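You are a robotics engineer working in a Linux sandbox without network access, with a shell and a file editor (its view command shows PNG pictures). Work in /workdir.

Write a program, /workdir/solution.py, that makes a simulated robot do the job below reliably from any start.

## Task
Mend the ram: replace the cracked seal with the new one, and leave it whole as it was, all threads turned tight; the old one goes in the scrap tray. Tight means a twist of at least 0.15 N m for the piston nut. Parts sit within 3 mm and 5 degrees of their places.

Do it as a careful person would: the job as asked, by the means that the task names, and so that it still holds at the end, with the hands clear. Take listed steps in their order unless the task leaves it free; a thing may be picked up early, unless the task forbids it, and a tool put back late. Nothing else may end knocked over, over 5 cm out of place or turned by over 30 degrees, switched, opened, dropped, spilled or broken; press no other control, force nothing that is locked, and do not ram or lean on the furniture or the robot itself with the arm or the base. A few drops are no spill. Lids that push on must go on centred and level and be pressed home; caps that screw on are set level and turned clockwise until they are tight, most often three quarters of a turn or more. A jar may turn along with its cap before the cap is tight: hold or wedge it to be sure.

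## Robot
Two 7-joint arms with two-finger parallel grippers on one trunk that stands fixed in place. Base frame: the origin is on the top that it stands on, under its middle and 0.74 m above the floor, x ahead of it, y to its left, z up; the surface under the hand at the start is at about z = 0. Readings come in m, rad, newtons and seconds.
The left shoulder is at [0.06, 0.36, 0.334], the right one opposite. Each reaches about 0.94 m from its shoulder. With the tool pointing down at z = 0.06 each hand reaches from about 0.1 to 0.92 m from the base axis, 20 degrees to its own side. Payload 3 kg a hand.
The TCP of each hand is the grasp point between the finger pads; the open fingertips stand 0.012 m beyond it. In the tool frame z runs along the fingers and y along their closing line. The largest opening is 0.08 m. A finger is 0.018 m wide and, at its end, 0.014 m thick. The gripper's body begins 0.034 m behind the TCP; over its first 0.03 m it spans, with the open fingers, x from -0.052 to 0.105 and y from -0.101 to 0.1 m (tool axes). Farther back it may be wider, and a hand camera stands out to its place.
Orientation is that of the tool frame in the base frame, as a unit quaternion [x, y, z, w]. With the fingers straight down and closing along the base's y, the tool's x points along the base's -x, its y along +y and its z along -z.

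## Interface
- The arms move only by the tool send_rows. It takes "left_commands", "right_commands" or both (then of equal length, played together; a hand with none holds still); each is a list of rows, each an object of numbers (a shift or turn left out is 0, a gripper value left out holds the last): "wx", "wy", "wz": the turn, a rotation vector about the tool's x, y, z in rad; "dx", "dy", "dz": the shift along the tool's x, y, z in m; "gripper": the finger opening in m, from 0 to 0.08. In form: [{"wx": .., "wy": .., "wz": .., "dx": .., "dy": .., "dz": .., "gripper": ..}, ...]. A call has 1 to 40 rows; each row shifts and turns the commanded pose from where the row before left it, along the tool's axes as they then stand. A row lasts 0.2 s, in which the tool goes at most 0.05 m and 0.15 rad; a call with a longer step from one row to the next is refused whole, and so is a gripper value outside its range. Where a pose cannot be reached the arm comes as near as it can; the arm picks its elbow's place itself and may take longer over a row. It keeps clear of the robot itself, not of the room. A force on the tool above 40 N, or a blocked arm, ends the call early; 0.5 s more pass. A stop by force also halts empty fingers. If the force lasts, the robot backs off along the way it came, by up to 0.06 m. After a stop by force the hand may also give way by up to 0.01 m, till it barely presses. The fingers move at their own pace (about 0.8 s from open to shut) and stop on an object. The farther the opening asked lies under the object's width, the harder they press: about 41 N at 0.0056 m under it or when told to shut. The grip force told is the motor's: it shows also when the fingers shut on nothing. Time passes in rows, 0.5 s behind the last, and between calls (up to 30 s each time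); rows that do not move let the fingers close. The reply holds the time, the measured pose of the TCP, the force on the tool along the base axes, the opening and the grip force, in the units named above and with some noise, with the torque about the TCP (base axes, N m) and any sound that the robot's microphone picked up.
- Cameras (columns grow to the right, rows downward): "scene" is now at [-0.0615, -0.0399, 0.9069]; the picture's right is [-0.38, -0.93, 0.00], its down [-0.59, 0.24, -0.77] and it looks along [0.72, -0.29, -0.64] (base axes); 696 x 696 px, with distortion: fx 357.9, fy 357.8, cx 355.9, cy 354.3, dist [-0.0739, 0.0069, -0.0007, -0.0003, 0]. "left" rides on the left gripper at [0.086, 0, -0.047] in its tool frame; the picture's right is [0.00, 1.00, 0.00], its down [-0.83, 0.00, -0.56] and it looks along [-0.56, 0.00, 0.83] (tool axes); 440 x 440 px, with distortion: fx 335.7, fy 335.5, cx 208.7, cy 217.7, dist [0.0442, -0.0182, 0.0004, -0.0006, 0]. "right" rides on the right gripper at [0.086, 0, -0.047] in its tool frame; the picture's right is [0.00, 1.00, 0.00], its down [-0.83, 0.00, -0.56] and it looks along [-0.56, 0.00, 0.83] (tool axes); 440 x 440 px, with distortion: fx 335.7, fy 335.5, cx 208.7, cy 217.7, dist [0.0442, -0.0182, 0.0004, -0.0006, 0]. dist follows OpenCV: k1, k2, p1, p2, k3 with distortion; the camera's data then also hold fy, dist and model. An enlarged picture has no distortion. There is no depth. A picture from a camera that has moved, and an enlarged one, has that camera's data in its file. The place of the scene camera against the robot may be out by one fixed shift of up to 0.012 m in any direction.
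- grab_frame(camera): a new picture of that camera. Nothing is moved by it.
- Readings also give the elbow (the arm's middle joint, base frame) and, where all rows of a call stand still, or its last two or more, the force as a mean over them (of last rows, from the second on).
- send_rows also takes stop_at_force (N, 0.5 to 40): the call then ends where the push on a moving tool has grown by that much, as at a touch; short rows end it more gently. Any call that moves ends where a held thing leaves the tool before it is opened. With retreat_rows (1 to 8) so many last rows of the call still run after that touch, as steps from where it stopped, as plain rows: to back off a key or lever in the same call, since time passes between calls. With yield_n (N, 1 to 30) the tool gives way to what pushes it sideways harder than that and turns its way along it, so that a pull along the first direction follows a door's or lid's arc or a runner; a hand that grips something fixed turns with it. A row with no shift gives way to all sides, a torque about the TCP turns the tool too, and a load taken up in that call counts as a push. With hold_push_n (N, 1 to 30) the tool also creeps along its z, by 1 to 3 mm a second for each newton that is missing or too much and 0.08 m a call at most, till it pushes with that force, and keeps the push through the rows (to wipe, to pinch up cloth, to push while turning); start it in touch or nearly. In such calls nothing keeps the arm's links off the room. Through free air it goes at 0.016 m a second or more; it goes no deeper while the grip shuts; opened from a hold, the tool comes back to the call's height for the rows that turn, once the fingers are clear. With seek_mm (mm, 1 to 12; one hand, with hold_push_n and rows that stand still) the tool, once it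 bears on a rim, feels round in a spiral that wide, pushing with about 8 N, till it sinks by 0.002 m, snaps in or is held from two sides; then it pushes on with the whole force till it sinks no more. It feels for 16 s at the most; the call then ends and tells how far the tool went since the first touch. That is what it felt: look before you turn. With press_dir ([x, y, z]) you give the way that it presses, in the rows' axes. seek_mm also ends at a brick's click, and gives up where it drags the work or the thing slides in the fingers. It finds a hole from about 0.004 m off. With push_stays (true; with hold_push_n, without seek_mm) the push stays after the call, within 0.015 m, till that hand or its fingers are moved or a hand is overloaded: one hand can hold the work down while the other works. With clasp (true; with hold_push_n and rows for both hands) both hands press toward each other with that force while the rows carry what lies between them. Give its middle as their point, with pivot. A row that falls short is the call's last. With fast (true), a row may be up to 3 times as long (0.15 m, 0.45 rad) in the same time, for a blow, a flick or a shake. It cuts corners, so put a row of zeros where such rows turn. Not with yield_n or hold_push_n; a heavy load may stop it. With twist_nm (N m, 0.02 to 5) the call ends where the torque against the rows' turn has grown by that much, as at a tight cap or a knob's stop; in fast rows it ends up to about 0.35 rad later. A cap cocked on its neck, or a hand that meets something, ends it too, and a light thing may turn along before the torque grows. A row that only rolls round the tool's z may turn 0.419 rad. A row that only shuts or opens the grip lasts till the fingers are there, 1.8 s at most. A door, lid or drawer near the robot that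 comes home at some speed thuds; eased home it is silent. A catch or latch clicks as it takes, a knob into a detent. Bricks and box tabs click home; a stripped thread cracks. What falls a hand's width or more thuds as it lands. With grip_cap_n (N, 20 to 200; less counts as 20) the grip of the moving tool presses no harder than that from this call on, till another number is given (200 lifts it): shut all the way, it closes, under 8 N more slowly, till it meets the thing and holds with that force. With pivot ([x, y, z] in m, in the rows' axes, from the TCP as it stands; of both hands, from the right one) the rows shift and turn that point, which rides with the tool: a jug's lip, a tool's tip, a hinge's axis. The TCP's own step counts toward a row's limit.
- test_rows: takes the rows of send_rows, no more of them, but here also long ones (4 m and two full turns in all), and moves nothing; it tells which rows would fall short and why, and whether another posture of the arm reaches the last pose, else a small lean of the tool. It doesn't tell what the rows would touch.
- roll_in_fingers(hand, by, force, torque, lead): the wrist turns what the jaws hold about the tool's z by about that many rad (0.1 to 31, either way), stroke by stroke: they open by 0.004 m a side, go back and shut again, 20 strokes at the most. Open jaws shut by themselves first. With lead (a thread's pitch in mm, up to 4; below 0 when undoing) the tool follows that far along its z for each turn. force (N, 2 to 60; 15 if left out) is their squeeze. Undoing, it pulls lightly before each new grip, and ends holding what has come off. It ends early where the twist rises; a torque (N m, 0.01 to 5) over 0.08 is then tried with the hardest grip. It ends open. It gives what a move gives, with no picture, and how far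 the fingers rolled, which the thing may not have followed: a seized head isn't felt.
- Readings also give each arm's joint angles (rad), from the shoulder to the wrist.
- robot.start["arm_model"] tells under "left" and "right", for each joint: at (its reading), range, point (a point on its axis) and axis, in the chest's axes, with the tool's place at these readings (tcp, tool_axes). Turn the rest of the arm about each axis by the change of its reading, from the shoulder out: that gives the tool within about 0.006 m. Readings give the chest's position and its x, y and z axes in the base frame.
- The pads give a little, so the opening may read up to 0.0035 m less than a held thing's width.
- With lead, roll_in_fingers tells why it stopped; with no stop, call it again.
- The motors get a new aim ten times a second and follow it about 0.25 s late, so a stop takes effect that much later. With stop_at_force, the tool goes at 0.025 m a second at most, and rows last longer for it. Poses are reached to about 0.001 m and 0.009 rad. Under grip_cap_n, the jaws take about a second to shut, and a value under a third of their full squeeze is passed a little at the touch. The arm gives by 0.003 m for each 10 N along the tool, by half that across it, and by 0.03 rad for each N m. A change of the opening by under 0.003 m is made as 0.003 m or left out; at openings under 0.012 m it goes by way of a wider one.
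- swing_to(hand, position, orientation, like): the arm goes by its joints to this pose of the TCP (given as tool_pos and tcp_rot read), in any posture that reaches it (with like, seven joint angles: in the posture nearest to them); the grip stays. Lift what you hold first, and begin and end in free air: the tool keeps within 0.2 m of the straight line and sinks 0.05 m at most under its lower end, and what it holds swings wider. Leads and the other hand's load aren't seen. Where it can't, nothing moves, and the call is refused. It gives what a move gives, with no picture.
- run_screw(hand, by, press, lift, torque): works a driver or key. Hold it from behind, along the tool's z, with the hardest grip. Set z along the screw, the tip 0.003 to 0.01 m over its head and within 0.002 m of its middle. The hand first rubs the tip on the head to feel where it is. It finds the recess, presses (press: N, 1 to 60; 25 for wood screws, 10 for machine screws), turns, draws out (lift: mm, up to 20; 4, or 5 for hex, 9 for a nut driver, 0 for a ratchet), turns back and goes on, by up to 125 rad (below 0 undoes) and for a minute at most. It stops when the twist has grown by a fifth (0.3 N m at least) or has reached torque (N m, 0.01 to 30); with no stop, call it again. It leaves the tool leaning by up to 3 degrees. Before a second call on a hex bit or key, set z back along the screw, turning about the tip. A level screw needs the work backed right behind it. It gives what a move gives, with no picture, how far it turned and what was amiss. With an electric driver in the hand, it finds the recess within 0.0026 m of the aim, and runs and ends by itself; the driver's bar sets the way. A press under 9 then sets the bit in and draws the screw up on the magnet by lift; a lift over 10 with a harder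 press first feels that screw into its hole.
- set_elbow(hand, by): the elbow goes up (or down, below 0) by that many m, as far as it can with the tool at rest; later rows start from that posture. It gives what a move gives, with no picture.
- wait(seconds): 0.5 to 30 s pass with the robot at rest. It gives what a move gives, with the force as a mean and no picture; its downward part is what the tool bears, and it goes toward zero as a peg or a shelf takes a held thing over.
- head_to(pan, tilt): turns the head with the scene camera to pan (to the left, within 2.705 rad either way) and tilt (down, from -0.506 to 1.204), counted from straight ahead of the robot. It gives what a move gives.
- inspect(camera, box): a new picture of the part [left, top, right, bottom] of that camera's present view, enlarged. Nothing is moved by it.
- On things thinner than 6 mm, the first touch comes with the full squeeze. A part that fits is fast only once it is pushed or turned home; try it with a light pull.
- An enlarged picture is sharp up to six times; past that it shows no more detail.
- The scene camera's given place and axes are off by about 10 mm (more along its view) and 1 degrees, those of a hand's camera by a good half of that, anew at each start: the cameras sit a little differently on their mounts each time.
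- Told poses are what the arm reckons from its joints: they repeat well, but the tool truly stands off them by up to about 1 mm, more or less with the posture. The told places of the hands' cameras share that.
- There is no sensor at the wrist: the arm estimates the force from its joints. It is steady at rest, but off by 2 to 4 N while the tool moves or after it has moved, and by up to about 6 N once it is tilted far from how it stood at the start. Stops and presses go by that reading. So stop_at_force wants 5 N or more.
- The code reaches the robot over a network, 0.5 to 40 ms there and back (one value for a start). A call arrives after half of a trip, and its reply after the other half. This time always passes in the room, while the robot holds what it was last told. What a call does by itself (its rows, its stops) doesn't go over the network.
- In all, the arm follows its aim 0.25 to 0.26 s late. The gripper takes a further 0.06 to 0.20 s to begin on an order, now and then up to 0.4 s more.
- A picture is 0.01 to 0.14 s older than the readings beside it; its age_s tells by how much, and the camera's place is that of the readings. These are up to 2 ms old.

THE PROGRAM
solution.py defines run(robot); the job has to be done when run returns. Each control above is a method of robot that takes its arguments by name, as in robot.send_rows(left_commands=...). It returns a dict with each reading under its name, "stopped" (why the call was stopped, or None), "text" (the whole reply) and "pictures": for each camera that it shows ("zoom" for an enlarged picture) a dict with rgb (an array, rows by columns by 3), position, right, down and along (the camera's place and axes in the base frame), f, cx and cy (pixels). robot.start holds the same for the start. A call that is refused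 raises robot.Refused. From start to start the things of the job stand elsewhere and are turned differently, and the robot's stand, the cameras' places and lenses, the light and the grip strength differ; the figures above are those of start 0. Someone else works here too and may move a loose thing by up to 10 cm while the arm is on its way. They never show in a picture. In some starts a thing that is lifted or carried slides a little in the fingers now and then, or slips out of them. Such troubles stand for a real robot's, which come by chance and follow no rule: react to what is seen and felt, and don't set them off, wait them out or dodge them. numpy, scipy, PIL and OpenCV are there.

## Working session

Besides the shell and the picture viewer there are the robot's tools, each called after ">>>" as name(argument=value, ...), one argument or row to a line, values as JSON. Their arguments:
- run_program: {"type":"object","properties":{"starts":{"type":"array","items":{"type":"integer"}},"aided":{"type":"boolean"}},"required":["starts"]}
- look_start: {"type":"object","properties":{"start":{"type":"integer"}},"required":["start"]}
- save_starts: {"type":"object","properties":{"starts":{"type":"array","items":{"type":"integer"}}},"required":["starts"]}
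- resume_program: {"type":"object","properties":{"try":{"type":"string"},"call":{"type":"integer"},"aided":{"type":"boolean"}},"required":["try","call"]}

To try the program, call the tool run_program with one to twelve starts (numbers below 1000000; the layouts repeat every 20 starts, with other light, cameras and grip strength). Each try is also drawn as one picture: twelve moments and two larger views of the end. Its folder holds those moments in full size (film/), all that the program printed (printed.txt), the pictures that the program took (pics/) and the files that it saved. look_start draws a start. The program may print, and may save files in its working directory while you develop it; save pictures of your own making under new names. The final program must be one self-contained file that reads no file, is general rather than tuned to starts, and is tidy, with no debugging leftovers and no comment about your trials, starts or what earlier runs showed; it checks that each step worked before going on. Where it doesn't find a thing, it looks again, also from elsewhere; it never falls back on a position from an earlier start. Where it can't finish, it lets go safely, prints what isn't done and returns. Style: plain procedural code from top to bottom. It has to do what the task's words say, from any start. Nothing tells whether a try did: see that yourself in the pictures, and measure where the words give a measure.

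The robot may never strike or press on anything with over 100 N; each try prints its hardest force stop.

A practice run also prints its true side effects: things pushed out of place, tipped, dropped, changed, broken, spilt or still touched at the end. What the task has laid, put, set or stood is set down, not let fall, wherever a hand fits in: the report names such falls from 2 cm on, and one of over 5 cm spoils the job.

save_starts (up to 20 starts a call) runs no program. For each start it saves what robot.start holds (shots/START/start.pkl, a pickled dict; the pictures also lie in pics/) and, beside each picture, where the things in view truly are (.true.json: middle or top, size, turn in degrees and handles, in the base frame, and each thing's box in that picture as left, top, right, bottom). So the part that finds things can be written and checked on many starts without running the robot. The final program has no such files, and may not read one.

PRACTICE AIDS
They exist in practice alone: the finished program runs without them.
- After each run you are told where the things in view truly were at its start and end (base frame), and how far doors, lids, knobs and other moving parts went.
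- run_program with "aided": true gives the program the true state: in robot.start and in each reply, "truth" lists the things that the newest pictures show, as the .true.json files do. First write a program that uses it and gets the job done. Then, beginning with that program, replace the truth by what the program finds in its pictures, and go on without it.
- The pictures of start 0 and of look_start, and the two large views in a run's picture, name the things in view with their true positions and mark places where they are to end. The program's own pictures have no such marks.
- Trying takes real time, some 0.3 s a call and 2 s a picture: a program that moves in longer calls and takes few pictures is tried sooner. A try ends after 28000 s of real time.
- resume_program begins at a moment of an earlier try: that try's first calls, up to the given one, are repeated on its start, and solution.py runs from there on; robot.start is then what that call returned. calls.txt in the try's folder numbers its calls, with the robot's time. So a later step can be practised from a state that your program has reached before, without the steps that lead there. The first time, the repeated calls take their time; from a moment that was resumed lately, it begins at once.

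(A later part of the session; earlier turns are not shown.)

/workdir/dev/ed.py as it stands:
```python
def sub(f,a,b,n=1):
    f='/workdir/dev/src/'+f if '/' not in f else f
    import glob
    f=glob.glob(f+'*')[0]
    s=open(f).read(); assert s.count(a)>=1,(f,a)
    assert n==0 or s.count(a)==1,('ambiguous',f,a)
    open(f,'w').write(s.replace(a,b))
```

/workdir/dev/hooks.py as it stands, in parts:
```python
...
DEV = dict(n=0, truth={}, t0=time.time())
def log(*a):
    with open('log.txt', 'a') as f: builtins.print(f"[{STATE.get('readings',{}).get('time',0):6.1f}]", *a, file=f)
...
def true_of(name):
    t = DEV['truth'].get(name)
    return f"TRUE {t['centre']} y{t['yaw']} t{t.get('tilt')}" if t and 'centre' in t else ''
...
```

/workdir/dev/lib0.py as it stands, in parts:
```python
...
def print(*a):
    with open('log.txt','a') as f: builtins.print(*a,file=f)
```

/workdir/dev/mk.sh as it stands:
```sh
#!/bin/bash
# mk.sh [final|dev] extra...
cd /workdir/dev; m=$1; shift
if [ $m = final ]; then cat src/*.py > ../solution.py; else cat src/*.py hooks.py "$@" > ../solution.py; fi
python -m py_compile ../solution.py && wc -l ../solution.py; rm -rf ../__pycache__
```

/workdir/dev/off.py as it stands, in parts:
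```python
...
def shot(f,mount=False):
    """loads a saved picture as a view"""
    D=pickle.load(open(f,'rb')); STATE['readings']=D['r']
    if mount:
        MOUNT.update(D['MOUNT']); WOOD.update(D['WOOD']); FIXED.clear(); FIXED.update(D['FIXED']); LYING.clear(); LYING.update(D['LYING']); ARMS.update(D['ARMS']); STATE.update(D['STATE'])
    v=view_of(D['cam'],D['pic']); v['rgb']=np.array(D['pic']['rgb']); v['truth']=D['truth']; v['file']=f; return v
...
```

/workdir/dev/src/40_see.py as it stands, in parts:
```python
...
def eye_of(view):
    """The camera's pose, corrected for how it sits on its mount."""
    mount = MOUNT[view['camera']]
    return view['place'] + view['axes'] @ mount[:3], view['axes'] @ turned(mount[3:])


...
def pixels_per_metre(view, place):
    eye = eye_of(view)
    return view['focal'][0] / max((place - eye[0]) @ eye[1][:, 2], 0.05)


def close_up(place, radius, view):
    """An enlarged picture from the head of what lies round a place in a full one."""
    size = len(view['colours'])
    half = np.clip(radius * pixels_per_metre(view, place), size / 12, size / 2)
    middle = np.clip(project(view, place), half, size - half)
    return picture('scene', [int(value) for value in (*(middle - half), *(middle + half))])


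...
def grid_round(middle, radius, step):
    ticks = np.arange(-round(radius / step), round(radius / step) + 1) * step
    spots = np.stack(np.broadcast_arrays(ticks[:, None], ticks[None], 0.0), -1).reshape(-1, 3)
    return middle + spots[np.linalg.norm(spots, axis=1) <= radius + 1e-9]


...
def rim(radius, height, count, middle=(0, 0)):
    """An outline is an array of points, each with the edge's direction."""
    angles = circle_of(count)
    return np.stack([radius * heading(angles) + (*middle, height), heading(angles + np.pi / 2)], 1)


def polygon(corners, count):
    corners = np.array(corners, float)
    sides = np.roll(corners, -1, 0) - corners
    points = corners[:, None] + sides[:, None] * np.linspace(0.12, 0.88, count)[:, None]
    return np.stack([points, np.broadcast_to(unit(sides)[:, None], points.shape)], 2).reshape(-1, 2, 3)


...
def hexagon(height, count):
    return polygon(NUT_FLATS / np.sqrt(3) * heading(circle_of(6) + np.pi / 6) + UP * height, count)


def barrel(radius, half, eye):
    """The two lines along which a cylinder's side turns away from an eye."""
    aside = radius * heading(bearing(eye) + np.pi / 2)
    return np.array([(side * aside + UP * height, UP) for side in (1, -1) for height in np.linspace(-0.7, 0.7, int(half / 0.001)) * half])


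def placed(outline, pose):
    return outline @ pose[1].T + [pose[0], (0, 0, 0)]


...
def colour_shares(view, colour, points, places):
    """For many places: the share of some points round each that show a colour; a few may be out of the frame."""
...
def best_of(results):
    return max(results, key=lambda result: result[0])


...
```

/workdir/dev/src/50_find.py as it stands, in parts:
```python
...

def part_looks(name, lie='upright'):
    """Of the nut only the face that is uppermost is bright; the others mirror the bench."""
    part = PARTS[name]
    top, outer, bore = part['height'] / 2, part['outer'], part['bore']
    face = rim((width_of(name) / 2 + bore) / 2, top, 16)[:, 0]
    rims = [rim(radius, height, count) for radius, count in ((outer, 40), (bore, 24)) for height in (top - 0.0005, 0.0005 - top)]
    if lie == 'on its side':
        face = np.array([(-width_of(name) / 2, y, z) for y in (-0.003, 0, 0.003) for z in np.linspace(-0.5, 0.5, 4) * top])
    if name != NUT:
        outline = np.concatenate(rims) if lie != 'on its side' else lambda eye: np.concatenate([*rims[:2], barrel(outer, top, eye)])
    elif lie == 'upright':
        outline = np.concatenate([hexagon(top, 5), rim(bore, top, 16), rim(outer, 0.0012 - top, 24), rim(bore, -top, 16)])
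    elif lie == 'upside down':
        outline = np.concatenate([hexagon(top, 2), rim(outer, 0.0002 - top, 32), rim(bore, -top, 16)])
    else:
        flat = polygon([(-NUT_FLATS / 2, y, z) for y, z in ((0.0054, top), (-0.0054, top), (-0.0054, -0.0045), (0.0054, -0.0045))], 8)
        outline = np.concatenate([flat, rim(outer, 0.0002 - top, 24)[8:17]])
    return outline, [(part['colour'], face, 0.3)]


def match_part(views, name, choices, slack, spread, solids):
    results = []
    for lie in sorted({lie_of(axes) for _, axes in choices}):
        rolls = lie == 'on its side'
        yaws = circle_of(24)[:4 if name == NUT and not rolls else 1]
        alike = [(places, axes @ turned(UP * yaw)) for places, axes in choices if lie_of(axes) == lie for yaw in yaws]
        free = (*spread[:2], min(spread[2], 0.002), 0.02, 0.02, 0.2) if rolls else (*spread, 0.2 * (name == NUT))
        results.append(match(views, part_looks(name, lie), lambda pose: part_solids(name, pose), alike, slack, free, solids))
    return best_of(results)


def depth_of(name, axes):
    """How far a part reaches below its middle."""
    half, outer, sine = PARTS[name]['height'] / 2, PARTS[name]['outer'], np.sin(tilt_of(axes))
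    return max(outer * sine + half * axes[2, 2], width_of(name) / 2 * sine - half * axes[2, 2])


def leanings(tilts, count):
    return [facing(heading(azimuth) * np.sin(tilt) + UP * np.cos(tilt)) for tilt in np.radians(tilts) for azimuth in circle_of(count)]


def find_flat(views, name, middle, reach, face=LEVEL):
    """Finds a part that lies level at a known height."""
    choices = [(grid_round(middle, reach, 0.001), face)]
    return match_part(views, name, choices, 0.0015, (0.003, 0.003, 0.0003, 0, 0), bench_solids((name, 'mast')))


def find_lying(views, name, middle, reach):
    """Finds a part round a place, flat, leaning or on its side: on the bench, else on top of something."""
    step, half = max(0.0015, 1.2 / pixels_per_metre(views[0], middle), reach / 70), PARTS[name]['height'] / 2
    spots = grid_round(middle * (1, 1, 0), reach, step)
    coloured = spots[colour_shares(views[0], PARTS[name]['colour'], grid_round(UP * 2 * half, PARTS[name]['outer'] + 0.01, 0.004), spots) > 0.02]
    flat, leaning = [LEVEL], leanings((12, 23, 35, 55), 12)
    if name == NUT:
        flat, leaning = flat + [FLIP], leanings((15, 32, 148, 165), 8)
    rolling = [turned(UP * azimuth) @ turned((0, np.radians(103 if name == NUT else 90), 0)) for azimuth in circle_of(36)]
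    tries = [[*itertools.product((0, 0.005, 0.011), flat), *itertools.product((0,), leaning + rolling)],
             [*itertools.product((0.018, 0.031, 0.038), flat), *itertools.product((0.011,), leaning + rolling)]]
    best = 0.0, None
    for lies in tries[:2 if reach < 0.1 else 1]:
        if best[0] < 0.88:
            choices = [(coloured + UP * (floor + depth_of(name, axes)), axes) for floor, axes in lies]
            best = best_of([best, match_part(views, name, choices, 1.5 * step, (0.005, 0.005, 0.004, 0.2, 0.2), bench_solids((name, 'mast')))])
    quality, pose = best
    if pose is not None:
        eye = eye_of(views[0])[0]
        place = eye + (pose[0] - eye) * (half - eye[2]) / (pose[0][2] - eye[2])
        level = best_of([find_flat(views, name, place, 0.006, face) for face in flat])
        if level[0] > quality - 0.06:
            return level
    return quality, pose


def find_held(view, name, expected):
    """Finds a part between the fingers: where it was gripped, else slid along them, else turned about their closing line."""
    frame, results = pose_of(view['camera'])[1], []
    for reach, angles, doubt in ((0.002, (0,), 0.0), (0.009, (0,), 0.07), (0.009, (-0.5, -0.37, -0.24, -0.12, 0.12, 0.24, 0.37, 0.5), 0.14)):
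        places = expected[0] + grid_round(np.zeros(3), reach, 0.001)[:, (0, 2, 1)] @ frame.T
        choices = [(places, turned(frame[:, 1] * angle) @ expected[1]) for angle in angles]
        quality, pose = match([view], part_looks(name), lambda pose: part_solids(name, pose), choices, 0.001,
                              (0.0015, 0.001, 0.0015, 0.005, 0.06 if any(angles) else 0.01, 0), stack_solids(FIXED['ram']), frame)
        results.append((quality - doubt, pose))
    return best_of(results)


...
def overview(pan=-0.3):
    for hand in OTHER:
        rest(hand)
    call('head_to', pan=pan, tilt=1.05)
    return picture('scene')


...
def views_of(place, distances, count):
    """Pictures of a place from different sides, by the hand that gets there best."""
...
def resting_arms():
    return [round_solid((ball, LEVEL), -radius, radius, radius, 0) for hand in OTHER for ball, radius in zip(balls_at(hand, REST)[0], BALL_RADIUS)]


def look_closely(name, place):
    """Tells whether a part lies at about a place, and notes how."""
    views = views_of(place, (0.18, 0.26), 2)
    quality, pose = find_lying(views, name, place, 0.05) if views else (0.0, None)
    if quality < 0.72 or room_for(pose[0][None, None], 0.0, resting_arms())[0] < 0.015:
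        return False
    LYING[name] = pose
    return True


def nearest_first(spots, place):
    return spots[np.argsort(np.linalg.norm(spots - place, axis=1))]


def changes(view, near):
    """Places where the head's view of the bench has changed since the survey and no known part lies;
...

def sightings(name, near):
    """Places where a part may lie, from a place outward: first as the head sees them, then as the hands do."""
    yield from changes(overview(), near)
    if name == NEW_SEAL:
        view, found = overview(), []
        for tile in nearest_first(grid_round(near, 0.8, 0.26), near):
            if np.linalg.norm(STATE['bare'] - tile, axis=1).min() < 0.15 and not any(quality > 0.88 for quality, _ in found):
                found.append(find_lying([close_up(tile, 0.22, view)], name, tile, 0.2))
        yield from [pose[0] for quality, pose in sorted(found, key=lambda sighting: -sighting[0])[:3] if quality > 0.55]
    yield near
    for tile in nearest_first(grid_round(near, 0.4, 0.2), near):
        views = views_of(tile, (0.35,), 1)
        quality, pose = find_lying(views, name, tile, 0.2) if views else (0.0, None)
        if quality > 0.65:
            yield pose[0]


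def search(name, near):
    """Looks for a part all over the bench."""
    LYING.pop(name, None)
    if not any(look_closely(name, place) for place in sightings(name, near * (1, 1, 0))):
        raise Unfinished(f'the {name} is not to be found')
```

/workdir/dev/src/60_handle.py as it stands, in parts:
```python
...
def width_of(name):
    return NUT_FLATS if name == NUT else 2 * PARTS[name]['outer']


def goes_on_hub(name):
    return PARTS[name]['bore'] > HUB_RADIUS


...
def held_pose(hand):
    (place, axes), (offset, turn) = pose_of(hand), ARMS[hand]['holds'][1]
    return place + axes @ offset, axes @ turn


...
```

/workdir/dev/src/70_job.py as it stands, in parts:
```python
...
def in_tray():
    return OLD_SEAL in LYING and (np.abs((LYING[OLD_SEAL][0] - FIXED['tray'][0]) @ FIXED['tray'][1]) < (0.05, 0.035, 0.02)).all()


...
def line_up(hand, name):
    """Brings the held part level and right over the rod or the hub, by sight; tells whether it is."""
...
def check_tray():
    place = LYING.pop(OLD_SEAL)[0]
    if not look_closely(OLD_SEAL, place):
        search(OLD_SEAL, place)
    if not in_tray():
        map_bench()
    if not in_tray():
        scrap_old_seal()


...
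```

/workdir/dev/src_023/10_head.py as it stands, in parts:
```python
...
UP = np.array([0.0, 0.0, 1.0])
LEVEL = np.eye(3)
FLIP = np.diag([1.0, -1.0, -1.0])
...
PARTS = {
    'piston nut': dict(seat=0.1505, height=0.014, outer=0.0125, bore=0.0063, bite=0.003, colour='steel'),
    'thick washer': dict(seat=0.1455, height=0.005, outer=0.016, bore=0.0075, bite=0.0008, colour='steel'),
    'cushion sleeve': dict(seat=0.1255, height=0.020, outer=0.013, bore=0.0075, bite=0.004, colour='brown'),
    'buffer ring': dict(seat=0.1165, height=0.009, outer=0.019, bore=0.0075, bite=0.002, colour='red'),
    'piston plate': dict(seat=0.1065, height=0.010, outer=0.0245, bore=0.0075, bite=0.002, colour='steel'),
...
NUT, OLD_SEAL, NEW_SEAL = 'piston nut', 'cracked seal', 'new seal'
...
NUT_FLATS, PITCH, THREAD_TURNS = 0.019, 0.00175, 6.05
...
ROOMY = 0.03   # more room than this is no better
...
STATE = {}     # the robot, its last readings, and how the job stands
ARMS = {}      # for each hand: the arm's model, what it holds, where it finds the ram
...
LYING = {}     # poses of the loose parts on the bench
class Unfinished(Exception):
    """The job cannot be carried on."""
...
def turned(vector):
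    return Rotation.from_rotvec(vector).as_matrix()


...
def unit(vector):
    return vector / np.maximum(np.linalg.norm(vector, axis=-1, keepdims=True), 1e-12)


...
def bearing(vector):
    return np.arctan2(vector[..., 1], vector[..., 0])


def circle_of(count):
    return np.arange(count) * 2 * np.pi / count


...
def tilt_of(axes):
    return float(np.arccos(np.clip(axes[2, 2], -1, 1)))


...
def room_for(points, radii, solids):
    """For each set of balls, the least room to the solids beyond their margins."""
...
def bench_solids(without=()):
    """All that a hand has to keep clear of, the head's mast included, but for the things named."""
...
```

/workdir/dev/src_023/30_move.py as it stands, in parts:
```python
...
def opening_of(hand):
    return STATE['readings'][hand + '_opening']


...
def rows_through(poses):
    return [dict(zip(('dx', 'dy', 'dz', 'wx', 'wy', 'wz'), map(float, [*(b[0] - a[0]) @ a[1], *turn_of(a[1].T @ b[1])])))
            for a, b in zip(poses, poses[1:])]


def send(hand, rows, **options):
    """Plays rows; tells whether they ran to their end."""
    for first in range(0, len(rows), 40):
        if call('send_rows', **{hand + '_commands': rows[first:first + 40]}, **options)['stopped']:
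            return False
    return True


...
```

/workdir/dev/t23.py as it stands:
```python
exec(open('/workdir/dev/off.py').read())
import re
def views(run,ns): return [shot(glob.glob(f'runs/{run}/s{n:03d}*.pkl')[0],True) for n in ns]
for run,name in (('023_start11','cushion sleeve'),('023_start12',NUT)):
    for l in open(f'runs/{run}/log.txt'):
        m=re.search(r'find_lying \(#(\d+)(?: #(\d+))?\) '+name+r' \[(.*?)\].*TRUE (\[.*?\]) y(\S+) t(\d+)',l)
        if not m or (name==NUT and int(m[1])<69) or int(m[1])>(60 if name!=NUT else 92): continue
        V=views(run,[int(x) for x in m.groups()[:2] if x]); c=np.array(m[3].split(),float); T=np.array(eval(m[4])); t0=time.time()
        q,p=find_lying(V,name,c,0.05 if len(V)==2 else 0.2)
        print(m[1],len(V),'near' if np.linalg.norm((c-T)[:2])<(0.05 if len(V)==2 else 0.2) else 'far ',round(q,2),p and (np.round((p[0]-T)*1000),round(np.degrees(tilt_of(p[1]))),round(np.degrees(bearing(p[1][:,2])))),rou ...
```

View /workdir/v/a.png

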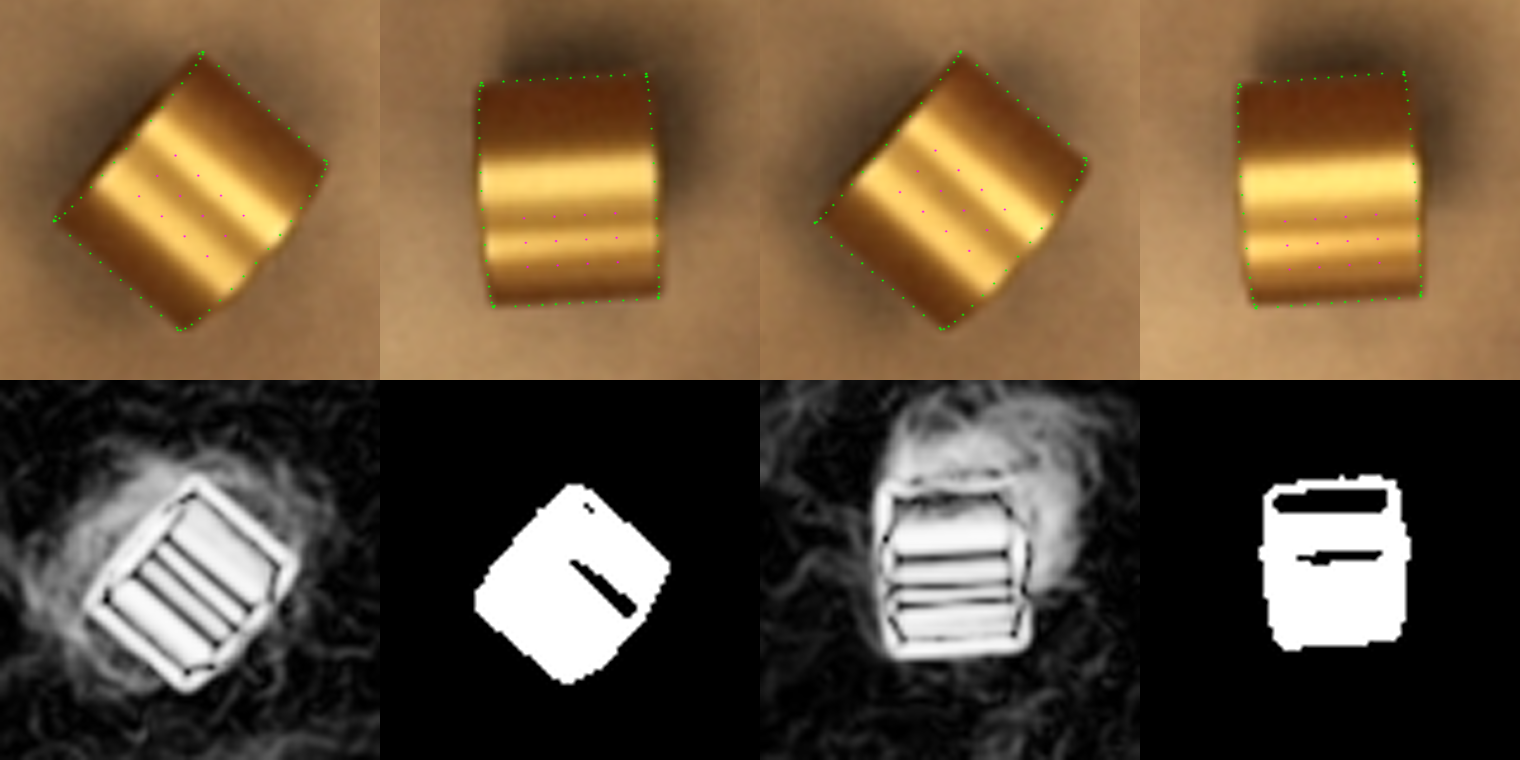

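```bash
cd /workdir && cat > /tmp/e.py <<'E'
exec(open('/workdir/dev/ed.py').read())
s=open('/workdir/dev/src/40_see.py').read()
a=s.index('def barrel'); b=s.index('def placed')
s=s[:a]+s[b:]; open('/workdir/dev/src/40_see.py','w').write(s)
s=open('/workdir/dev/src/50_find.py').read()
a=s.index('def part_looks'); b=s.index('def match_part')
s=s[:a]+'''def side_outline(name, eye):
    """What an eye sees of a part on its side. Of the nut only the upper flat and the flange's edge
    are bright; the rest mirrors the bench."""
    top, outer, bore = PARTS[name]['height'] / 2, PARTS[name]['outer'], PARTS[name]['bore']
    edges = [rim(bore, np.copysign(top, eye[2]), 16)] * bool(abs(unit(eye)[2]) > 0.3)
    if name == NUT:
        flat = polygon([(-NUT_FLATS / 2, y, z) for y, z in ((0.0056, top), (-0.0056, top), (-0.0056, -0.005), (0.0056, -0.005))], 7)
        return np.concatenate(edges + [flat[:14], flat[21:], rim(outer, -top, 72)[29:44], rim(outer, 0.0016 - top, 72)[31:42]])
    edges += [rim(outer, height, 36)[np.arange(-6, 7)] for height in (top, -top)]
    edges += [[((0, side, height), UP) for side in (outer, -outer) for height in np.linspace(-0.7, 0.7, int(1000 * top)) * top]]
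    return placed(np.concatenate(edges), (np.zeros(3), turned(UP * bearing(eye))))


def part_looks(name, lie='upright'):
    part = PARTS[name]
    top, outer, bore = part['height'] / 2, part['outer'], part['bore']
    if lie == 'on its side':
        strip = [(-width_of(name) / 2, y, z * top) for y in (-0.003, 0, 0.003) for z in (-0.5, 0, 0.5)]
        return lambda eye: side_outline(name, eye), [(part['colour'], np.array(strip), 0.3)]
    if name != NUT:
        edges = [rim(radius, height, count) for radius, count in ((outer, 40), (bore, 24)) for height in (top - 0.0005, 0.0005 - top)]
    elif lie == 'upright':
        edges = [hexagon(top, 5), rim(bore, top, 16), rim(outer, 0.0012 - top, 24), rim(bore, -top, 16)]
    else:
        edges = [hexagon(top, 2), rim(outer, 0.0002 - top, 32), rim(bore, -top, 16)]
    return np.concatenate(edges), [(part['colour'], rim((width_of(name) / 2 + bore) / 2, top, 16)[:, 0], 0.3)]


'''+s[b:]
a=s.index('def find_lying'); b=s.index('def find_held')
s=s[:a]+'''def lies_of(name, raised):
    """How a part may lie, on the bench or on top of something: pairs of its middle's height and its axes."""
    flat, leaning = [LEVEL], leanings((12, 23, 35, 55), 12)
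    if name == NUT:
        flat, leaning = flat + [FLIP], leanings((15, 32, 148, 165), 8)
    rolling = [turned(UP * azimuth) @ turned((0, np.radians(103 if name == NUT else 90), 0)) for azimuth in circle_of(36)]
    lies = [*itertools.product((0.018, 0.031, 0.038) if raised else (0, 0.005, 0.011), flat), *itertools.product((0.011 * raised,), leaning + rolling)]
    return [(floor + depth_of(name, axes), axes) for floor, axes in lies]


def find_lying(views, name, middle, reach):
    """Finds a part round a place, however it lies."""
    step, half = max(0.0015, 1.2 / pixels_per_metre(views[0], middle), reach / 70), PARTS[name]['height'] / 2
    spots, solids = grid_round(middle * (1, 1, 0), reach, step), bench_solids((name, 'mast'))
    spots = spots[colour_shares(views[0], PARTS[name]['colour'], grid_round(UP * 2 * half, PARTS[name]['outer'] + 0.01, 0.004), spots) > 0.02]
    core = -ROOMY if goes_on_hub(name) else half - 0.006
    best = 0.0, None
    for raised in (False, True)[:2 if reach < 0.1 else 1]:
        if best[0] < 0.88:
            lies = lies_of(name, raised)
            free = {height: spots[room_for(spots[:, None] + UP * height, core, solids) > 0] for height, _ in lies}
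            quality, pose = match_part(views, name, [(free[height] + UP * height, axes) for height, axes in lies],
                                       1.5 * step, (0.005, 0.005, 0.004, 0.2, 0.2), solids)
            best = best_of([best, (quality - 0.04 * raised, pose)])
    quality, pose = best
    if pose is not None:
        eye = eye_of(views[0])[0]
        place = eye + (pose[0] - eye) * (half - eye[2]) / (pose[0][2] - eye[2])
        level = best_of([find_flat(views, name, place, 0.006, face) for face in (LEVEL, FLIP)[:2 if name == NUT else 1]])
        if level[0] > quality - 0.06:
            return level
    return quality, pose


'''+s[b:]
open('/workdir/dev/src/50_find.py','w').write(s)
sub('50','''    return [(floor + depth_of(name, axes), axes) for floor, axes in lies]''','''    return [(round(floor + depth_of(name, axes), 4), axes) for floor, axes in lies]''')
sub('50','''for height, _ in lies}''','''for height in dict(lies)}''')
E
python /tmp/e.py; python dev/t23.py
```

```text
35 2 near 0.89 (array([ 1., -0., -1.]), 90, -102) 1
37 2 far  0.34 (array([-471.,  290.,   11.]), 90, 115) 1
39 2 far  0.0 None 0
41 2 far  0.0 None 0
43 1 near 0.8 (array([ 1., -1., -0.]), 90, 168) 0
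44 2 near 0.9 (array([ 1., -0., -0.]), 90, -102) 1
46 1 far  0.26 (array([374.,  51.,  -3.]), 0, 0) 0
47 1 near 0.65 (array([16., -6.,  3.]), 51, 177) 0
48 2 near 0.7 (array([ 1., -1., -0.]), 90, 79) 3
50 1 far  0.76 (array([-3.,  2.,  0.]), 90, 61) 0
51 2 near 0.9 (array([ 1., -0., -0.]), 90, -102) 1
53 1 far  0.0 None 0
54 1 far  0.0 None 0
55 1 far  0.68 (array([320., 122.,   0.]), 90, 48) 0
56 1 far  0.0 None 0
57 1 far  0.6 (array([-373.,  278.,    4.]), 49, -150) 0
58 1 far  0.27 (array([-380.,  244.,    3.]), 76, 119) 0
59 1 far  0.11 (array([  25., -460.,   -0.]), 90, -134) 0
60 1 far  0.0 None 0
69 2 near 0.79 (array([ 0., -1.,  0.]), 103, 53) 3
71 2 far  0.27 (array([96., -5., 11.]), 103, 91) 0
73 2 far  0.0 None 0
75 2 far  0.0 None 0
77 2 far  0.51 (array([-618., -668.,   -4.]), 180, 0) 29
79 2 far  0.55 (array([159.,  52.,  31.]), 178, 14) 3
81 2 far  0.0 None 0
83 2 near 0.78 (array([ 0., -1.,  0.]), 103, 53) 3
85 1 near 0.8 (array([ 3.,  3., -0.]), 103, -120) 1
86 1 near 0.8 (array([-0., -0., -0.]), 103, 58) 1
87 1 far  0.15 (array([ 170., -182.,   -4.]), 180, 0) 7
88 1 far  0.69 (array([-340., -147.,   -0.]), 144, 41) 2
89 2 far  0.71 (array([-386., -150.,   -0.]), 103, -79) 11
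91 1 near 0.86 (array([ 5.,  1., -0.]), 103, 149) 2
92 1 far  0.17 (array([ 59., -76.,  -0.]), 148, 0) 7
```

```bash
cd /workdir && cat > /tmp/e.py <<'E'
exec(open('/workdir/dev/ed.py').read())
s=open('/workdir/dev/src/50_find.py').read()
a=s.index('def look_closely'); b=s.index('def nearest_first')
s=s[:a]+'''def look_closely(name, place):
    """Finds a part at about a place, from two sides; tells how well it matches and its pose."""
    views = views_of(place, (0.18, 0.26), 2)
    quality, pose = find_lying(views, name, place, 0.05) if views else (0.0, None)
    return (quality, pose) if pose is not None and room_for(pose[0][None, None], 0.0, resting_arms())[0] > 0.015 else (0.0, None)


'''+s[b:]
a=s.index('def sightings')
s=s[:a]+'''def sightings(name, near):
    """Places where a part may lie, from a place outward: as the head sees the bright new seal, then as the hands see things."""
    if name == NEW_SEAL:
        view, found = overview(), []
        for tile in nearest_first(grid_round(near, 0.8, 0.26), near):
            if np.linalg.norm(STATE['bare'] - tile, axis=1).min() < 0.15 and not any(quality > 0.88 for quality, _ in found):
                found.append(find_lying([close_up(tile, 0.22, view)], name, tile, 0.2))
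        yield from [pose[0] for quality, pose in sorted(found, key=lambda sighting: -sighting[0])[:3] if quality > 0.55]
    yield near
    for tile in nearest_first(grid_round(near, 0.4, 0.2), near):
        views = views_of(tile, (0.35,), 1)
        quality, pose = find_lying(views, name, tile, 0.2) if views else (0.0, None)
        if quality > 0.65:
            yield pose[0]


def search(name, near):
    """Looks for a part all over the bench and notes how it lies; a lesser match will do where something has turned up."""
    LYING.pop(name, None)
    near = near * (1, 1, 0)
    for places, enough in ((changes(overview(), near), 0.65), (sightings(name, near), 0.72)):
        best = 0.0, None
        for place in places:
            best = best_of([best, look_closely(name, place)])
            if best[0] > 0.77:
                break
        if best[0] > enough:
            LYING[name] = best[1]
            return
    raise Unfinished(f'the {name} is not to be found')
'''
open('/workdir/dev/src/50_find.py','w').write(s)
sub('70','''    place = LYING.pop(OLD_SEAL)[0]
    if not look_closely(OLD_SEAL, place):
        search(OLD_SEAL, place)
''','''    place = LYING[OLD_SEAL][0]
    quality, LYING[OLD_SEAL] = look_closely(OLD_SEAL, place)
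    if quality < 0.65:
        search(OLD_SEAL, place)
''')
E
python /tmp/e.py; cat >> dev/hooks.py <<'E'
import os, re
DEV['start'] = int((re.findall(r'start(\d+)', os.getcwd()) or [0])[-1]); DEV['rng'] = np.random.default_rng(DEV['start']); DEV['limit'] = 9000
DEV['dropped'] = {}
_run_along = run_along
def run_along(hand, poses):
    load = ARMS[hand]['holds']
    if DEV.get('drop') and load and len(poses) > 5:
        key = load[0], OLD_SEAL in LYING and in_tray()
        if DEV['dropped'].get(key, 0) < 1 and DEV['rng'].random() < DEV['drop']:
            DEV['dropped'][key] = 1
            rows = rows_through(poses); k = int(DEV['rng'].integers(1, len(rows) - 1))
            rows = rows[:k + 3]; rows[k]['gripper'] = min(0.08, opening_of(hand) + 0.012)
            send(hand, rows); send(hand, [{'gripper': 0.0}]); log('DROP', load[0], 'at', poses[k][0], true_of(load[0]))
            return False
    return _run_along(hand, poses)
E
echo "DEV['drop'] = 0.4" > dev/x_drop.py; dev/mk.sh dev x_drop.py
cat > /tmp/t.py <<'E'
exec(open('/workdir/dev/off.py').read())
for s in (0,1,4,6,7,12,14):
    out=[]; seen=set()
    for f in sorted(glob.glob(f'runs/023_start{s}/s*line_up.pkl')):
        v=shot(f,True); h=v['camera']; n=ARMS[h]['holds'][0]
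        if n in seen: continue
        seen.add(n)
        T=max([t for t in v['truth'] if t['name']==n],key=lambda t:t['centre'][2]); q,p=find_held(v,n,held_pose(h)); d=(p[0]-np.array(T['centre']))
        out.append(f"{n.split()[0][:3]}{q:.2f}{np.round(d*1000).astype(int).tolist()}t{np.degrees(tilt_of(p[1])):.0f}".replace(' ','').replace('0.','.'))
    print(s,*out)
E
python /tmp/t.py
```

```text
2056 ../solution.py
0 new.72[-1,0,0]t0
1 new.74[-1,1,0]t0 bac.82[0,1,0]t0 gui.92[0,1,0]t0 pis.84[1,1,-1]t0 buf.93[0,2,0]t0 cus.92[0,1,-2]t0 thi.88[0,1,1]t0 pis.98[0,0,0]t0
4 new.80[1,0,0]t0 bac.89[1,1,1]t0 gui.92[1,1,1]t0 pis.92[0,0,1]t0 buf.96[1,1,2]t0 cus.97[1,1,0]t0 thi.93[1,0,1]t0 pis1.00[1,0,1]t0
6 new.74[1,0,1]t0 bac.88[1,0,0]t0 gui.90[0,0,1]t0 pis.89[1,0,-1]t0 buf.99[1,0,0]t0 cus.97[1,0,-2]t0 thi.94[1,0,0]t0 pis.96[1,0,1]t0
7 new.73[0,-1,0]t0 bac.85[-1,-1,-1]t0 gui.89[0,0,0]t0 pis.87[-1,-1,-1]t0 buf.95[0,-1,0]t0 cus.95[-1,-1,0]t0 thi.90[0,-1,0]t0 pis.96[0,0,1]t0
12 new.81[0,-1,1]t0 bac.83[1,-1,0]t0 gui.88[0,-1,0]t0 pis.85[1,-1,-1]t0 buf.91[1,0,1]t0 cus.96[1,-1,-1]t0 thi.93[1,-1,0]t0
14 new.73[1,0,0]t0 bac.86[0,0,-1]t0 gui.93[1,0,1]t0 pis.90[1,0,-1]t0 buf.96[2,1,-1]t0 cus.95[2,-1,-1]t0 thi.89[2,0,-1]t0 pis1.00[2,0,0]t0
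```

```bash
cd /workdir && sed -i "s/^DEV\['start'\] = .*/DEV['rng'] = np.random.default_rng(); DEV['limit'] = 9000/" dev/hooks.py && dev/mk.sh dev x_drop.py
```

```text
2056 ../solution.py
```

>>> run_program(
  starts=[2,3,8,9,13,16,18],
  aided=true,
)

```text
start 2: the program ran to its end; ended at 1388 s after 767 calls; force stops 0; side effects: none; picture: runs/024_start2/film.png
truly, at the start (base frame, m): guide ring middle [0.29, 0.0, 0.072], turned -90.0 degrees; new seal middle [0.294, 0.126, 0.005], turned 64.0 degrees; backing ring middle [0.29, 0.0, 0.095], turned -90.0 degrees; guide ring middle [0.29, 0.0, 0.102], turned -90.0 degrees; piston plate middle [0.29, 0.0, 0.112], turned -90.0 degrees; buffer ring middle [0.29, 0.0, 0.121], turned -90.0 degrees; cushion sleeve middle [0.29, 0.0, 0.135], turned -90.0 degrees; thick washer middle [0.29, 0.0, 0.148], turned -90.0 degrees; piston nut middle [0.29, 0.0, 0.157], turned -90.0 degrees; cracked seal middle [0.29, 0.0, 0.087], turned -90.0 degrees; ram scrap top [0.282, -0.245, 0.004], turned -78.0 degrees; leaflet middle [0.615, 0.118, 0.133], turned -88.0 degrees
truly, at the end (base frame, m): piston body middle [0.29, 0.0, 0.083], turned -91.0 degrees; guide ring middle [0.29, 0.0, 0.072], turned -91.0 degrees; backing ring middle [0.291, 0.0, 0.079], turned -91.0 degrees; new seal middle [0.291, 0.0, 0.087], turned 33.0 degrees; backing ring middle [0.29, 0.0, 0.095], turned 148.0 degrees; guide ring middle [0.29, 0.001, 0.102], turned -131.0 degrees; piston plate middle [0.29, 0.0, 0.112], turned 17.0 degrees; buffer ring middle [0.29, 0.0, 0.121], turned -162.0 degrees; cushion sleeve middle [0.155, -0.643, 0.013], turned 88.0 degrees; thick washer middle [0.121, -0.09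, 0.003], turned -120.0 degrees; piston nut middle [0.38, -0.097, 0.007], turned -140.0 degrees; cracked seal middle [0.283, -0.247, 0.009], turned 100.0 degrees; ram scrap top [0.282, -0.245, 0.004], turned -78.0 degrees; piston middle [0.21, -1.04, 0.036], turned -90.0 degrees; piston middle [0.21, -1.08, 0.036], turned -90.0 degrees; piston middle [0.25, -1.06, 0.036], turned -90.0 degrees
Not done: the cushion sleeve is not to be found.

start 3: the program ran to its end; ended at 1079 s after 573 calls; force stops 0; side effects: none; picture: runs/024_start3/film.png
truly, at the start (base frame, m): new seal middle [0.259, 0.074, 0.013], turned 70.0 degrees; guide ring middle [0.29, -0.2, 0.102], turned -90.0 degrees; piston plate middle [0.29, -0.2, 0.112], turned -90.0 degrees; buffer ring middle [0.29, -0.2, 0.121], turned -90.0 degrees; thick washer middle [0.29, -0.2, 0.148], turned -90.0 degrees; piston nut middle [0.29, -0.2, 0.157], turned -90.0 degrees; cracked seal middle [0.29, -0.2, 0.087], turned -90.0 degrees; ram scrap top [0.274, -0.544, 0.004], turned -85.0 degrees; leaflet middle [0.546, -0.072, 0.133], turned -83.0 degrees; scrap tray middle [0.274, -0.544, 0.016], turned -85.0 degrees
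truly, at the end (base frame, m): piston body middle [0.29, -0.2, 0.083], turned -92.0 degrees; backing ring middle [0.289, -0.201, 0.079], turned -91.0 degrees; new seal middle [0.329, -0.061, 0.005], turned 68.0 degrees; backing ring middle [0.27, 0.149, 0.013], turned 57.0 degrees; guide ring middle [0.119, -0.211, 0.004], turned -62.0 degrees; piston plate middle [0.12, -0.06, 0.005], turned -89.0 degrees; buffer ring middle [0.332, -0.389, 0.005], turned 150.0 degrees; cushion sleeve middle [0.33, 0.091, 0.01], turned -1.0 degrees; thick washer middle [0.434, -0.298, 0.003], turned 28.0 degrees; piston nut middle [0.18, -0.09, 0.007], turned -150.0 degrees; cracked seal middle [0.271, 0.148, 0.005], turned 66.0 degrees; ram scrap top [0.274, -0.544, 0.004], turned -85.0 degrees
Not done: the cracked seal is not to be found.

start 8: the program ran to its end; ended at 1408 s after 795 calls; force stops 0; side effects: none; picture: runs/024_start8/film.png
truly, at the start (base frame, m): new seal middle [0.298, -0.079, 0.005], turned 129.0 degrees; guide ring middle [0.276, -0.219, 0.102], turned -45.0 degrees; piston plate middle [0.276, -0.219, 0.112], turned -45.0 degrees; buffer ring middle [0.276, -0.219, 0.121], turned -45.0 degrees; thick washer middle [0.276, -0.219, 0.148], turned -45.0 degrees; piston nut middle [0.276, -0.219, 0.157], turned -45.0 degrees; cracked seal middle [0.276, -0.219, 0.087], turned -45.0 degrees; ram scrap top [0.56, -0.454, 0.004], turned -54.0 degrees; leaflet middle [0.48, 0.045, 0.133], turned -38.0 degrees; scrap tray middle [0.56, -0.454, 0.016], turned -54.0 degrees
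truly, at the end (base frame, m): piston body middle [0.276, -0.219, 0.083], turned -50.0 degrees; guide ring middle [0.276, -0.219, 0.072], turned -51.0 degrees; backing ring middle [0.276, -0.219, 0.079], turned -51.0 degrees; new seal middle [0.276, -0.219, 0.087], turned -101.0 degrees; backing ring middle [0.27, -0.213, 0.105], turned -18.0 degrees; guide ring middle [0.33, -0.448, 0.004], turned -19.0 degrees; piston plate middle [0.149, -0.061, 0.005], turned -60.0 degrees; buffer ring middle [0.51, -0.24, 0.005], turned -120.0 degrees; cushion sleeve middle [0.33, -0.359, 0.01], turned -120.0 degrees; thick washer middle [0.419, -0.27, 0.003], turned -91.0 degrees; piston nut middle [0.419, -0.181, 0.007], turned 146.0 degrees; cracked seal middle [0.561, -0.454, 0.009], turned 36.0 degrees; ram scrap top [0.56, -0.454, 0.004], turned -54.0 degrees
Not done: the guide ring does not go onto its seat.

start 9: the program ran to its end; ended at 808 s after 423 calls; force stops 0; side effects: ram seal old was dropped, not set down; picture: runs/024_start9/film.png
truly, at the start (base frame, m): piston body middle [0.29, -0.2, 0.083], turned -90.0 degrees; guide ring middle [0.29, -0.2, 0.072], turned -90.0 degrees; new seal middle [0.374, -0.245, 0.005], turned 160.0 degrees; backing ring middle [0.29, -0.2, 0.095], turned -90.0 degrees; guide ring middle [0.29, -0.2, 0.102], turned -90.0 degrees; piston plate middle [0.29, -0.2, 0.112], turned -90.0 degrees; buffer ring middle [0.29, -0.2, 0.121], turned -90.0 degrees; cushion sleeve middle [0.29, -0.2, 0.135], turned -90.0 degrees; thick washer middle [0.29, -0.2, 0.148], turned -90.0 degrees; piston nut middle [0.29, -0.2, 0.157], turned -90.0 degrees; cracked seal middle [0.29, -0.2, 0.087], turned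 -90.0 degrees; ram scrap top [0.336, -0.391, 0.004], turned -55.0 degrees; scrap tray middle [0.336, -0.391, 0.016], turned -55.0 degrees; leaflet middle [0.554, -0.237, 0.133], turned -91.0 degrees
truly, at the end (base frame, m): piston body middle [0.29, -0.2, 0.083], turned -91.0 degrees; guide ring middle [0.29, -0.201, 0.072], turned -91.0 degrees; backing ring middle [0.29, -0.201, 0.079], turned -91.0 degrees; new seal middle [0.121, -0.089, 0.005], turned -111.0 degrees; backing ring middle [0.569, 0.06, 0.003], turned -62.0 degrees; guide ring middle [0.419, 0.12, 0.004], turned -60.0 degrees; piston plate middle [0.148, 0.06, 0.005], turned -90.0 degrees; buffer ring middle [0.47, 0.045, 0.005], turned -34.0 degrees; cushion sleeve middle [0.402, 0.021, 0.013], turned -68.0 degrees; thick washer middle [0.329, 0.06, 0.003], turned -90.0 degrees; piston nut middle [0.389, -0.09, 0.007], turned 29.0 degrees; cracked seal middle [0.292, -0.205, 0.105], turned -95.0 degrees; ram scrap top [0.336, -0.391, 0.004], turned -55.0 degrees; seal block middle [0.268, -0.025, 0.008], turned -52.0 degrees; leaflet middle [0.554, -0.237, 0.133], turned -91.0 degrees; scrap tray middle [0.336, -0.391, 0.016], turned -55.0 degrees
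 "solution.py", line 1957, in run
    strip(name)
    ~~~~~^^^^^^
  File "solution.py", line 2019, in g
    try: r = f(*a, **k)
             ~^^^^^^^^^
  File "solution.py", line 1743, in strip
    recover(name, pose_of(hand)[0])
    ~~~~~~~^^^^^^^^^^^^^^^^^^^^^^^^
  File "solution.py", line 2019, in g
    try: r = f(*a, **k)
             ~^^^^^^^^^
  File "solution.py", line 1619, in recover
    way, view, ram = over_rod(name)
                     ~~~~~~~~^^^^^^
  File "solution.py", line 1581, in over_rod
    hand = STATE['hand'][name]
           ~~~~~~~~~~~~~^^^^^^
KeyError: 'cracked seal'

start 13: the program ran to its end; ended at 1168 s after 664 calls; force stops 0; side effects: ram buffer on the floor; picture: runs/024_start13/film.png
truly, at the start (base frame, m): piston body middle [0.55, -0.06, 0.083], turned 0.0 degrees; guide ring middle [0.55, -0.06, 0.072], turned 0.0 degrees; backing ring middle [0.55, -0.06, 0.079], turned 0.0 degrees; new seal middle [0.467, -0.046, 0.014], turned -32.0 degrees; backing ring middle [0.55, -0.06, 0.095], turned 0.0 degrees; guide ring middle [0.55, -0.06, 0.102], turned 0.0 degrees; piston plate middle [0.55, -0.06, 0.112], turned 0.0 degrees; buffer ring middle [0.55, -0.06, 0.121], turned 0.0 degrees; cushion sleeve middle [0.55, -0.06, 0.135], turned 0.0 degrees; thick washer middle [0.55, -0.06, 0.148], turned 0.0 degrees; piston nut middle [0.55, -0.06, 0.157], turned 0.0 degrees; cracked seal middle [0.55, -0.06, 0.087], turned 0.0 degrees; ram scrap top [0.765, -0.039, 0.004], turned 39.0 degrees; leaflet middle [0.393, 0.273, 0.133], turned 0.0 degrees; seal block middle [0.302, 0.046, 0.008], turned 27.0 degrees
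truly, at the end (base frame, m): piston body middle [0.55, -0.06, 0.083], turned 1.0 degrees; guide ring middle [0.55, -0.061, 0.072], turned 1.0 degrees; backing ring middle [0.55, -0.06, 0.079], turned 1.0 degrees; new seal middle [0.55, -0.059, 0.087], turned 158.0 degrees; backing ring middle [0.55, -0.06, 0.095], turned -14.0 degrees; guide ring middle [0.55, -0.06, 0.102], turned 17.0 degrees; piston plate middle [0.55, -0.06, 0.112], turned 25.0 degrees; buffer ring middle [1.742, 0.179, -0.721], turned -146.0 degrees; cushion sleeve middle [0.537, -0.368, 0.01], turned 12.0 degrees; thick washer middle [0.633, -0.179, 0.003], turned -29.0 degrees; piston nut middle [0.629, 0.059, 0.007], turned 0.0 degrees; cracked seal middle [0.765, -0.039, 0.009], turned 3.0 degrees; ram scrap top [0.765, -0.039, 0.004], turned 39.0 degrees
Not done: the buffer ring lies where no hand can grip it.

start 16: the program ran to its end; ended at 874 s after 455 calls; force stops 0; side effects: ram seal old on the floor; ram seal old was dropped, not set down; picture: runs/024_start16/film.png
truly, at the start (base frame, m): piston body middle [0.276, -0.148, 0.083], turned -45.0 degrees; guide ring middle [0.276, -0.148, 0.072], turned -45.0 degrees; new seal middle [0.171, 0.009, 0.013], turned -69.0 degrees; backing ring middle [0.276, -0.148, 0.095], turned -45.0 degrees; guide ring middle [0.276, -0.148, 0.102], turned -45.0 degrees; piston plate middle [0.276, -0.148, 0.112], turned -45.0 degrees; buffer ring middle [0.276, -0.148, 0.121], turned -45.0 degrees; cushion sleeve middle [0.276, -0.148, 0.135], turned -45.0 degrees; thick washer middle [0.276, -0.148, 0.148], turned -45.0 degrees; piston nut middle [0.276, -0.148, 0.157], turned -45.0 degrees; cracked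 seal middle [0.276, -0.148, 0.087], turned -45.0 degrees; ram scrap top [0.357, -0.368, 0.004], turned -48.0 degrees; leaflet middle [0.4, 0.089, 0.133], turned -32.0 degrees; scrap tray middle [0.357, -0.368, 0.016], turned -48.0 degrees
truly, at the end (base frame, m): 
Not done: the cracked seal is not to be found.

start 18: the program ran to its end; ended at 742 s after 324 calls; force stops 0; side effects: none; picture: runs/024_start18/film.png
truly, at the start (base frame, m): guide ring middle [0.29, 0.1, 0.072], turned -90.0 degrees; new seal middle [0.397, 0.284, 0.012], turned 90.0 degrees; backing ring middle [0.29, 0.1, 0.095], turned -90.0 degrees; guide ring middle [0.29, 0.1, 0.102], turned -90.0 degrees; piston plate middle [0.29, 0.1, 0.112], turned -90.0 degrees; buffer ring middle [0.29, 0.1, 0.121], turned -90.0 degrees; cushion sleeve middle [0.29, 0.1, 0.135], turned -90.0 degrees; thick washer middle [0.29, 0.1, 0.148], turned -90.0 degrees; piston nut middle [0.29, 0.1, 0.157], turned -90.0 degrees; cracked seal middle [0.29, 0.1, 0.087], turned -90.0 degrees; ram scrap top [0.173, -0.146, 0.004], turned -70.0 degrees; leaflet middle [0.606, 0.061, 0.133], turned -89.0 degrees
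truly, at the end (base frame, m): piston body middle [0.29, 0.1, 0.083], turned -90.0 degrees; guide ring middle [0.29, 0.1, 0.072], turned -90.0 degrees; backing ring middle [0.29, 0.1, 0.079], turned -90.0 degrees; new seal middle [0.36, -0.03, 0.005], turned 76.0 degrees; backing ring middle [0.29, 0.1, 0.095], turned -90.0 degrees; guide ring middle [0.29, 0.1, 0.102], turned -90.0 degrees; piston plate middle [0.298, 0.204, 0.005], turned -106.0 degrees; buffer ring middle [0.298, -0.179, 0.005], turned -90.0 degrees; cushion sleeve middle [0.21, 0.33, 0.01], turned -126.0 degrees; thick washer middle [0.27, -0.09, 0.003], turned -119.0 degrees; piston nut middle [0.24, 0.241, 0.007], turned -124.0 degrees; cracked seal middle [0.29, 0.1, 0.087], turned -90.0 degrees; ram scrap top [0.173, -0.146, 0.004], turned -70.0 degrees; piston middle [0.21, -0.94, 0.036], turned -90.0 degrees; piston middle [0.21, -0.98, 0.036], turned -90.0 degrees; piston middle [0.25, -0.96, 0.036], turned -90.0 degrees
Not done: the piston plate lies where no hand can grip it.
```

```bash
cd /workdir; cat > dev/ev.sh <<'E'
#!/bin/bash
# ev.sh run : the events of a run
grep -E 'DROP|left the tool|recover .*->|search .*->|search ->|recover ->|look_closely|shift [a-z]|press_on .*-> (-0.00[2-9]|0.00[2-9]|-?0.0[1-9])|put_on -> False|TRAVEL|REFUSED|pick -> None' /workdir/runs/$1/log.txt | sed -e 's/  */ /g; s/send_rows.*left the tool.*/NATURAL/; s/ p\[.*//; s/ [0-9]*s$//; s/\(\.[0-9][0-9][0-9]\)[0-9]/\1/g; s/\[ /[/g; s/TRAVEL FAILED.*/TF/' | grep -v 'search ->\|TF$' | cut -c1-${2:-150}
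E
chmod +x dev/ev.sh; dev/ev.sh 024_start2 | tail -42
```

```text
[122.9] look_closely new seal [0.293 0.126 0.005 ] -> (0.957 ([0.293 0.125 0.005] tilt0)) TRUE [0.294, 0.126, 0.005] y64.0 t0
[337.0] DROP piston nut at [0.376 -0.08 0.196] TRUE [0.38, -0.097, 0.007] y-140.0 t0
[364.0] look_closely piston nut [0.371 -0.099 0.007 ] -> (0.862 ([0.379 -0.097 0.007 ] tilt0)) TRUE [0.38, -0.097, 0.007] y-140.0 t0
[364.0] recover -> None TRUE [0.38, -0.097, 0.007] y-140.0 t0
[473.3] DROP piston plate at [0.152 0.149 0.152] TRUE [0.15, 0.149, 0.005] y0.0 t0
[498.9] look_closely piston plate [0.142 0.139 0.007 ] -> (0.957 ([0.149 0.148 0.005 ] tilt0)) TRUE [0.15, 0.149, 0.005] y0.0 t0
[498.9] recover -> None TRUE [0.15, 0.149, 0.005] y0.0 t0
[540.7] DROP guide ring at [0.507 -0.181 0.124 ] TRUE [0.516, -0.209, 0.004] y179.0 t0
[561.5] look_closely guide ring [0.515 -0.209 0.007 ] -> (0.972 ([0.515 -0.209 0.004 ] tilt0)) TRUE [0.516, -0.209, 0.004] y179.0 t0
[561.5] recover -> None TRUE [0.516, -0.209, 0.004] y179.0 t0
[672.5] DROP cracked seal at [0.397 -0.105 0.21 ] TRUE [0.343, -0.104, 0.005] y73.0 t0
[698.0] look_closely cracked seal [0.364 -0.149 0.007 ] -> (0.906 ([0.342 -0.104 0.005 ] tilt0)) TRUE [0.343, -0.104, 0.005] y73.0 t0
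[698.0] recover -> None TRUE [0.343, -0.104, 0.005] y73.0 t0
[698.0] shift cracked seal @319
[773.9] DROP new seal at [0.295 0.128 0.095] TRUE [0.306, 0.115, 0.005] y63.0 t0
[773.9] put_on -> False TRUE [0.306, 0.115, 0.005] y63.0 t0
[797.0] look_closely new seal [0.305 0.115 0.007 ] -> (0.945 ([0.305 0.114 0.005 ] tilt0)) TRUE [0.306, 0.115, 0.005] y63.0 t0
[797.0] recover -> None TRUE [0.306, 0.115, 0.005] y63.0 t0
[957.0] DROP piston plate at [0.291 0.000 0.21 ] TRUE [0.29, 0.0, 0.112] y17.0 t0
[957.0] put_on -> False TRUE [0.29, 0.0, 0.112] y17.0 t0
[974.6] recover -> None TRUE [0.29, 0.0, 0.112] y17.0 t0
[991.6] DROP buffer ring at [0.385 -0.037 0.197] TRUE [0.394, -0.023, 0.005] y-147.0 t0
[991.6] put_on -> False TRUE [0.394, -0.023, 0.005] y-147.0 t0
[1008.6] press_on left buffer ring 10 -> -0.002 TRUE [0.394, -0.023, 0.005] y-147.0 t0
[1034.1] look_closely buffer ring [0.256 0.099 0.007] -> (0.000 None) TRUE [0.394, -0.023, 0.005] y-147.0 t0
[1057.3] look_closely buffer ring [0.388 -0.048 0.007 ] -> (0.984 ([0.393 -0.023 0.004] tilt0)) TRUE [0.394, -0.023, 0.005] y-147.0 t0
[1057.3] recover -> None TRUE [0.394, -0.023, 0.005] y-147.0 t0
[1116.3] DROP cushion sleeve at [0.341 -0.091 0.199] TRUE [0.161, -0.405, 0.013] y88.0 t90
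[1116.3] put_on -> False TRUE [0.161, -0.405, 0.013] y88.0 t90
[1131.2] press_on left cushion sleeve 10 -> -0.003 TRUE [0.155, -0.643, 0.013] y88.0 t90
[1153.7] look_closely cushion sleeve [0.256 0.099 0.007] -> (0.000 None) TRUE [0.155, -0.643, 0.013] y88.0 t90
[1163.5] look_closely cushion sleeve [0.294 0.124 0.007 ] -> (0.000 None) TRUE [0.155, -0.643, 0.013] y88.0 t90
[1186.6] look_closely cushion sleeve [0.311 -0.286 0.007] -> (0.407 ([0.280 -0.253 0.016] tilt62)) TRUE [0.155, -0.643, 0.013] y88.0 t90
[1210.0] look_closely cushion sleeve [0.641 -0.44 0.007] -> (0.000 None) TRUE [0.155, -0.643, 0.013] y88.0 t90
[1223.3] look_closely cushion sleeve [0.344 0.001 0.007 ] -> (0.000 None) TRUE [0.155, -0.643, 0.013] y88.0 t90
[1230.7] look_closely cushion sleeve [0.303 -0.025 0. ] -> (0.000 None) TRUE [0.155, -0.643, 0.013] y88.0 t90
```

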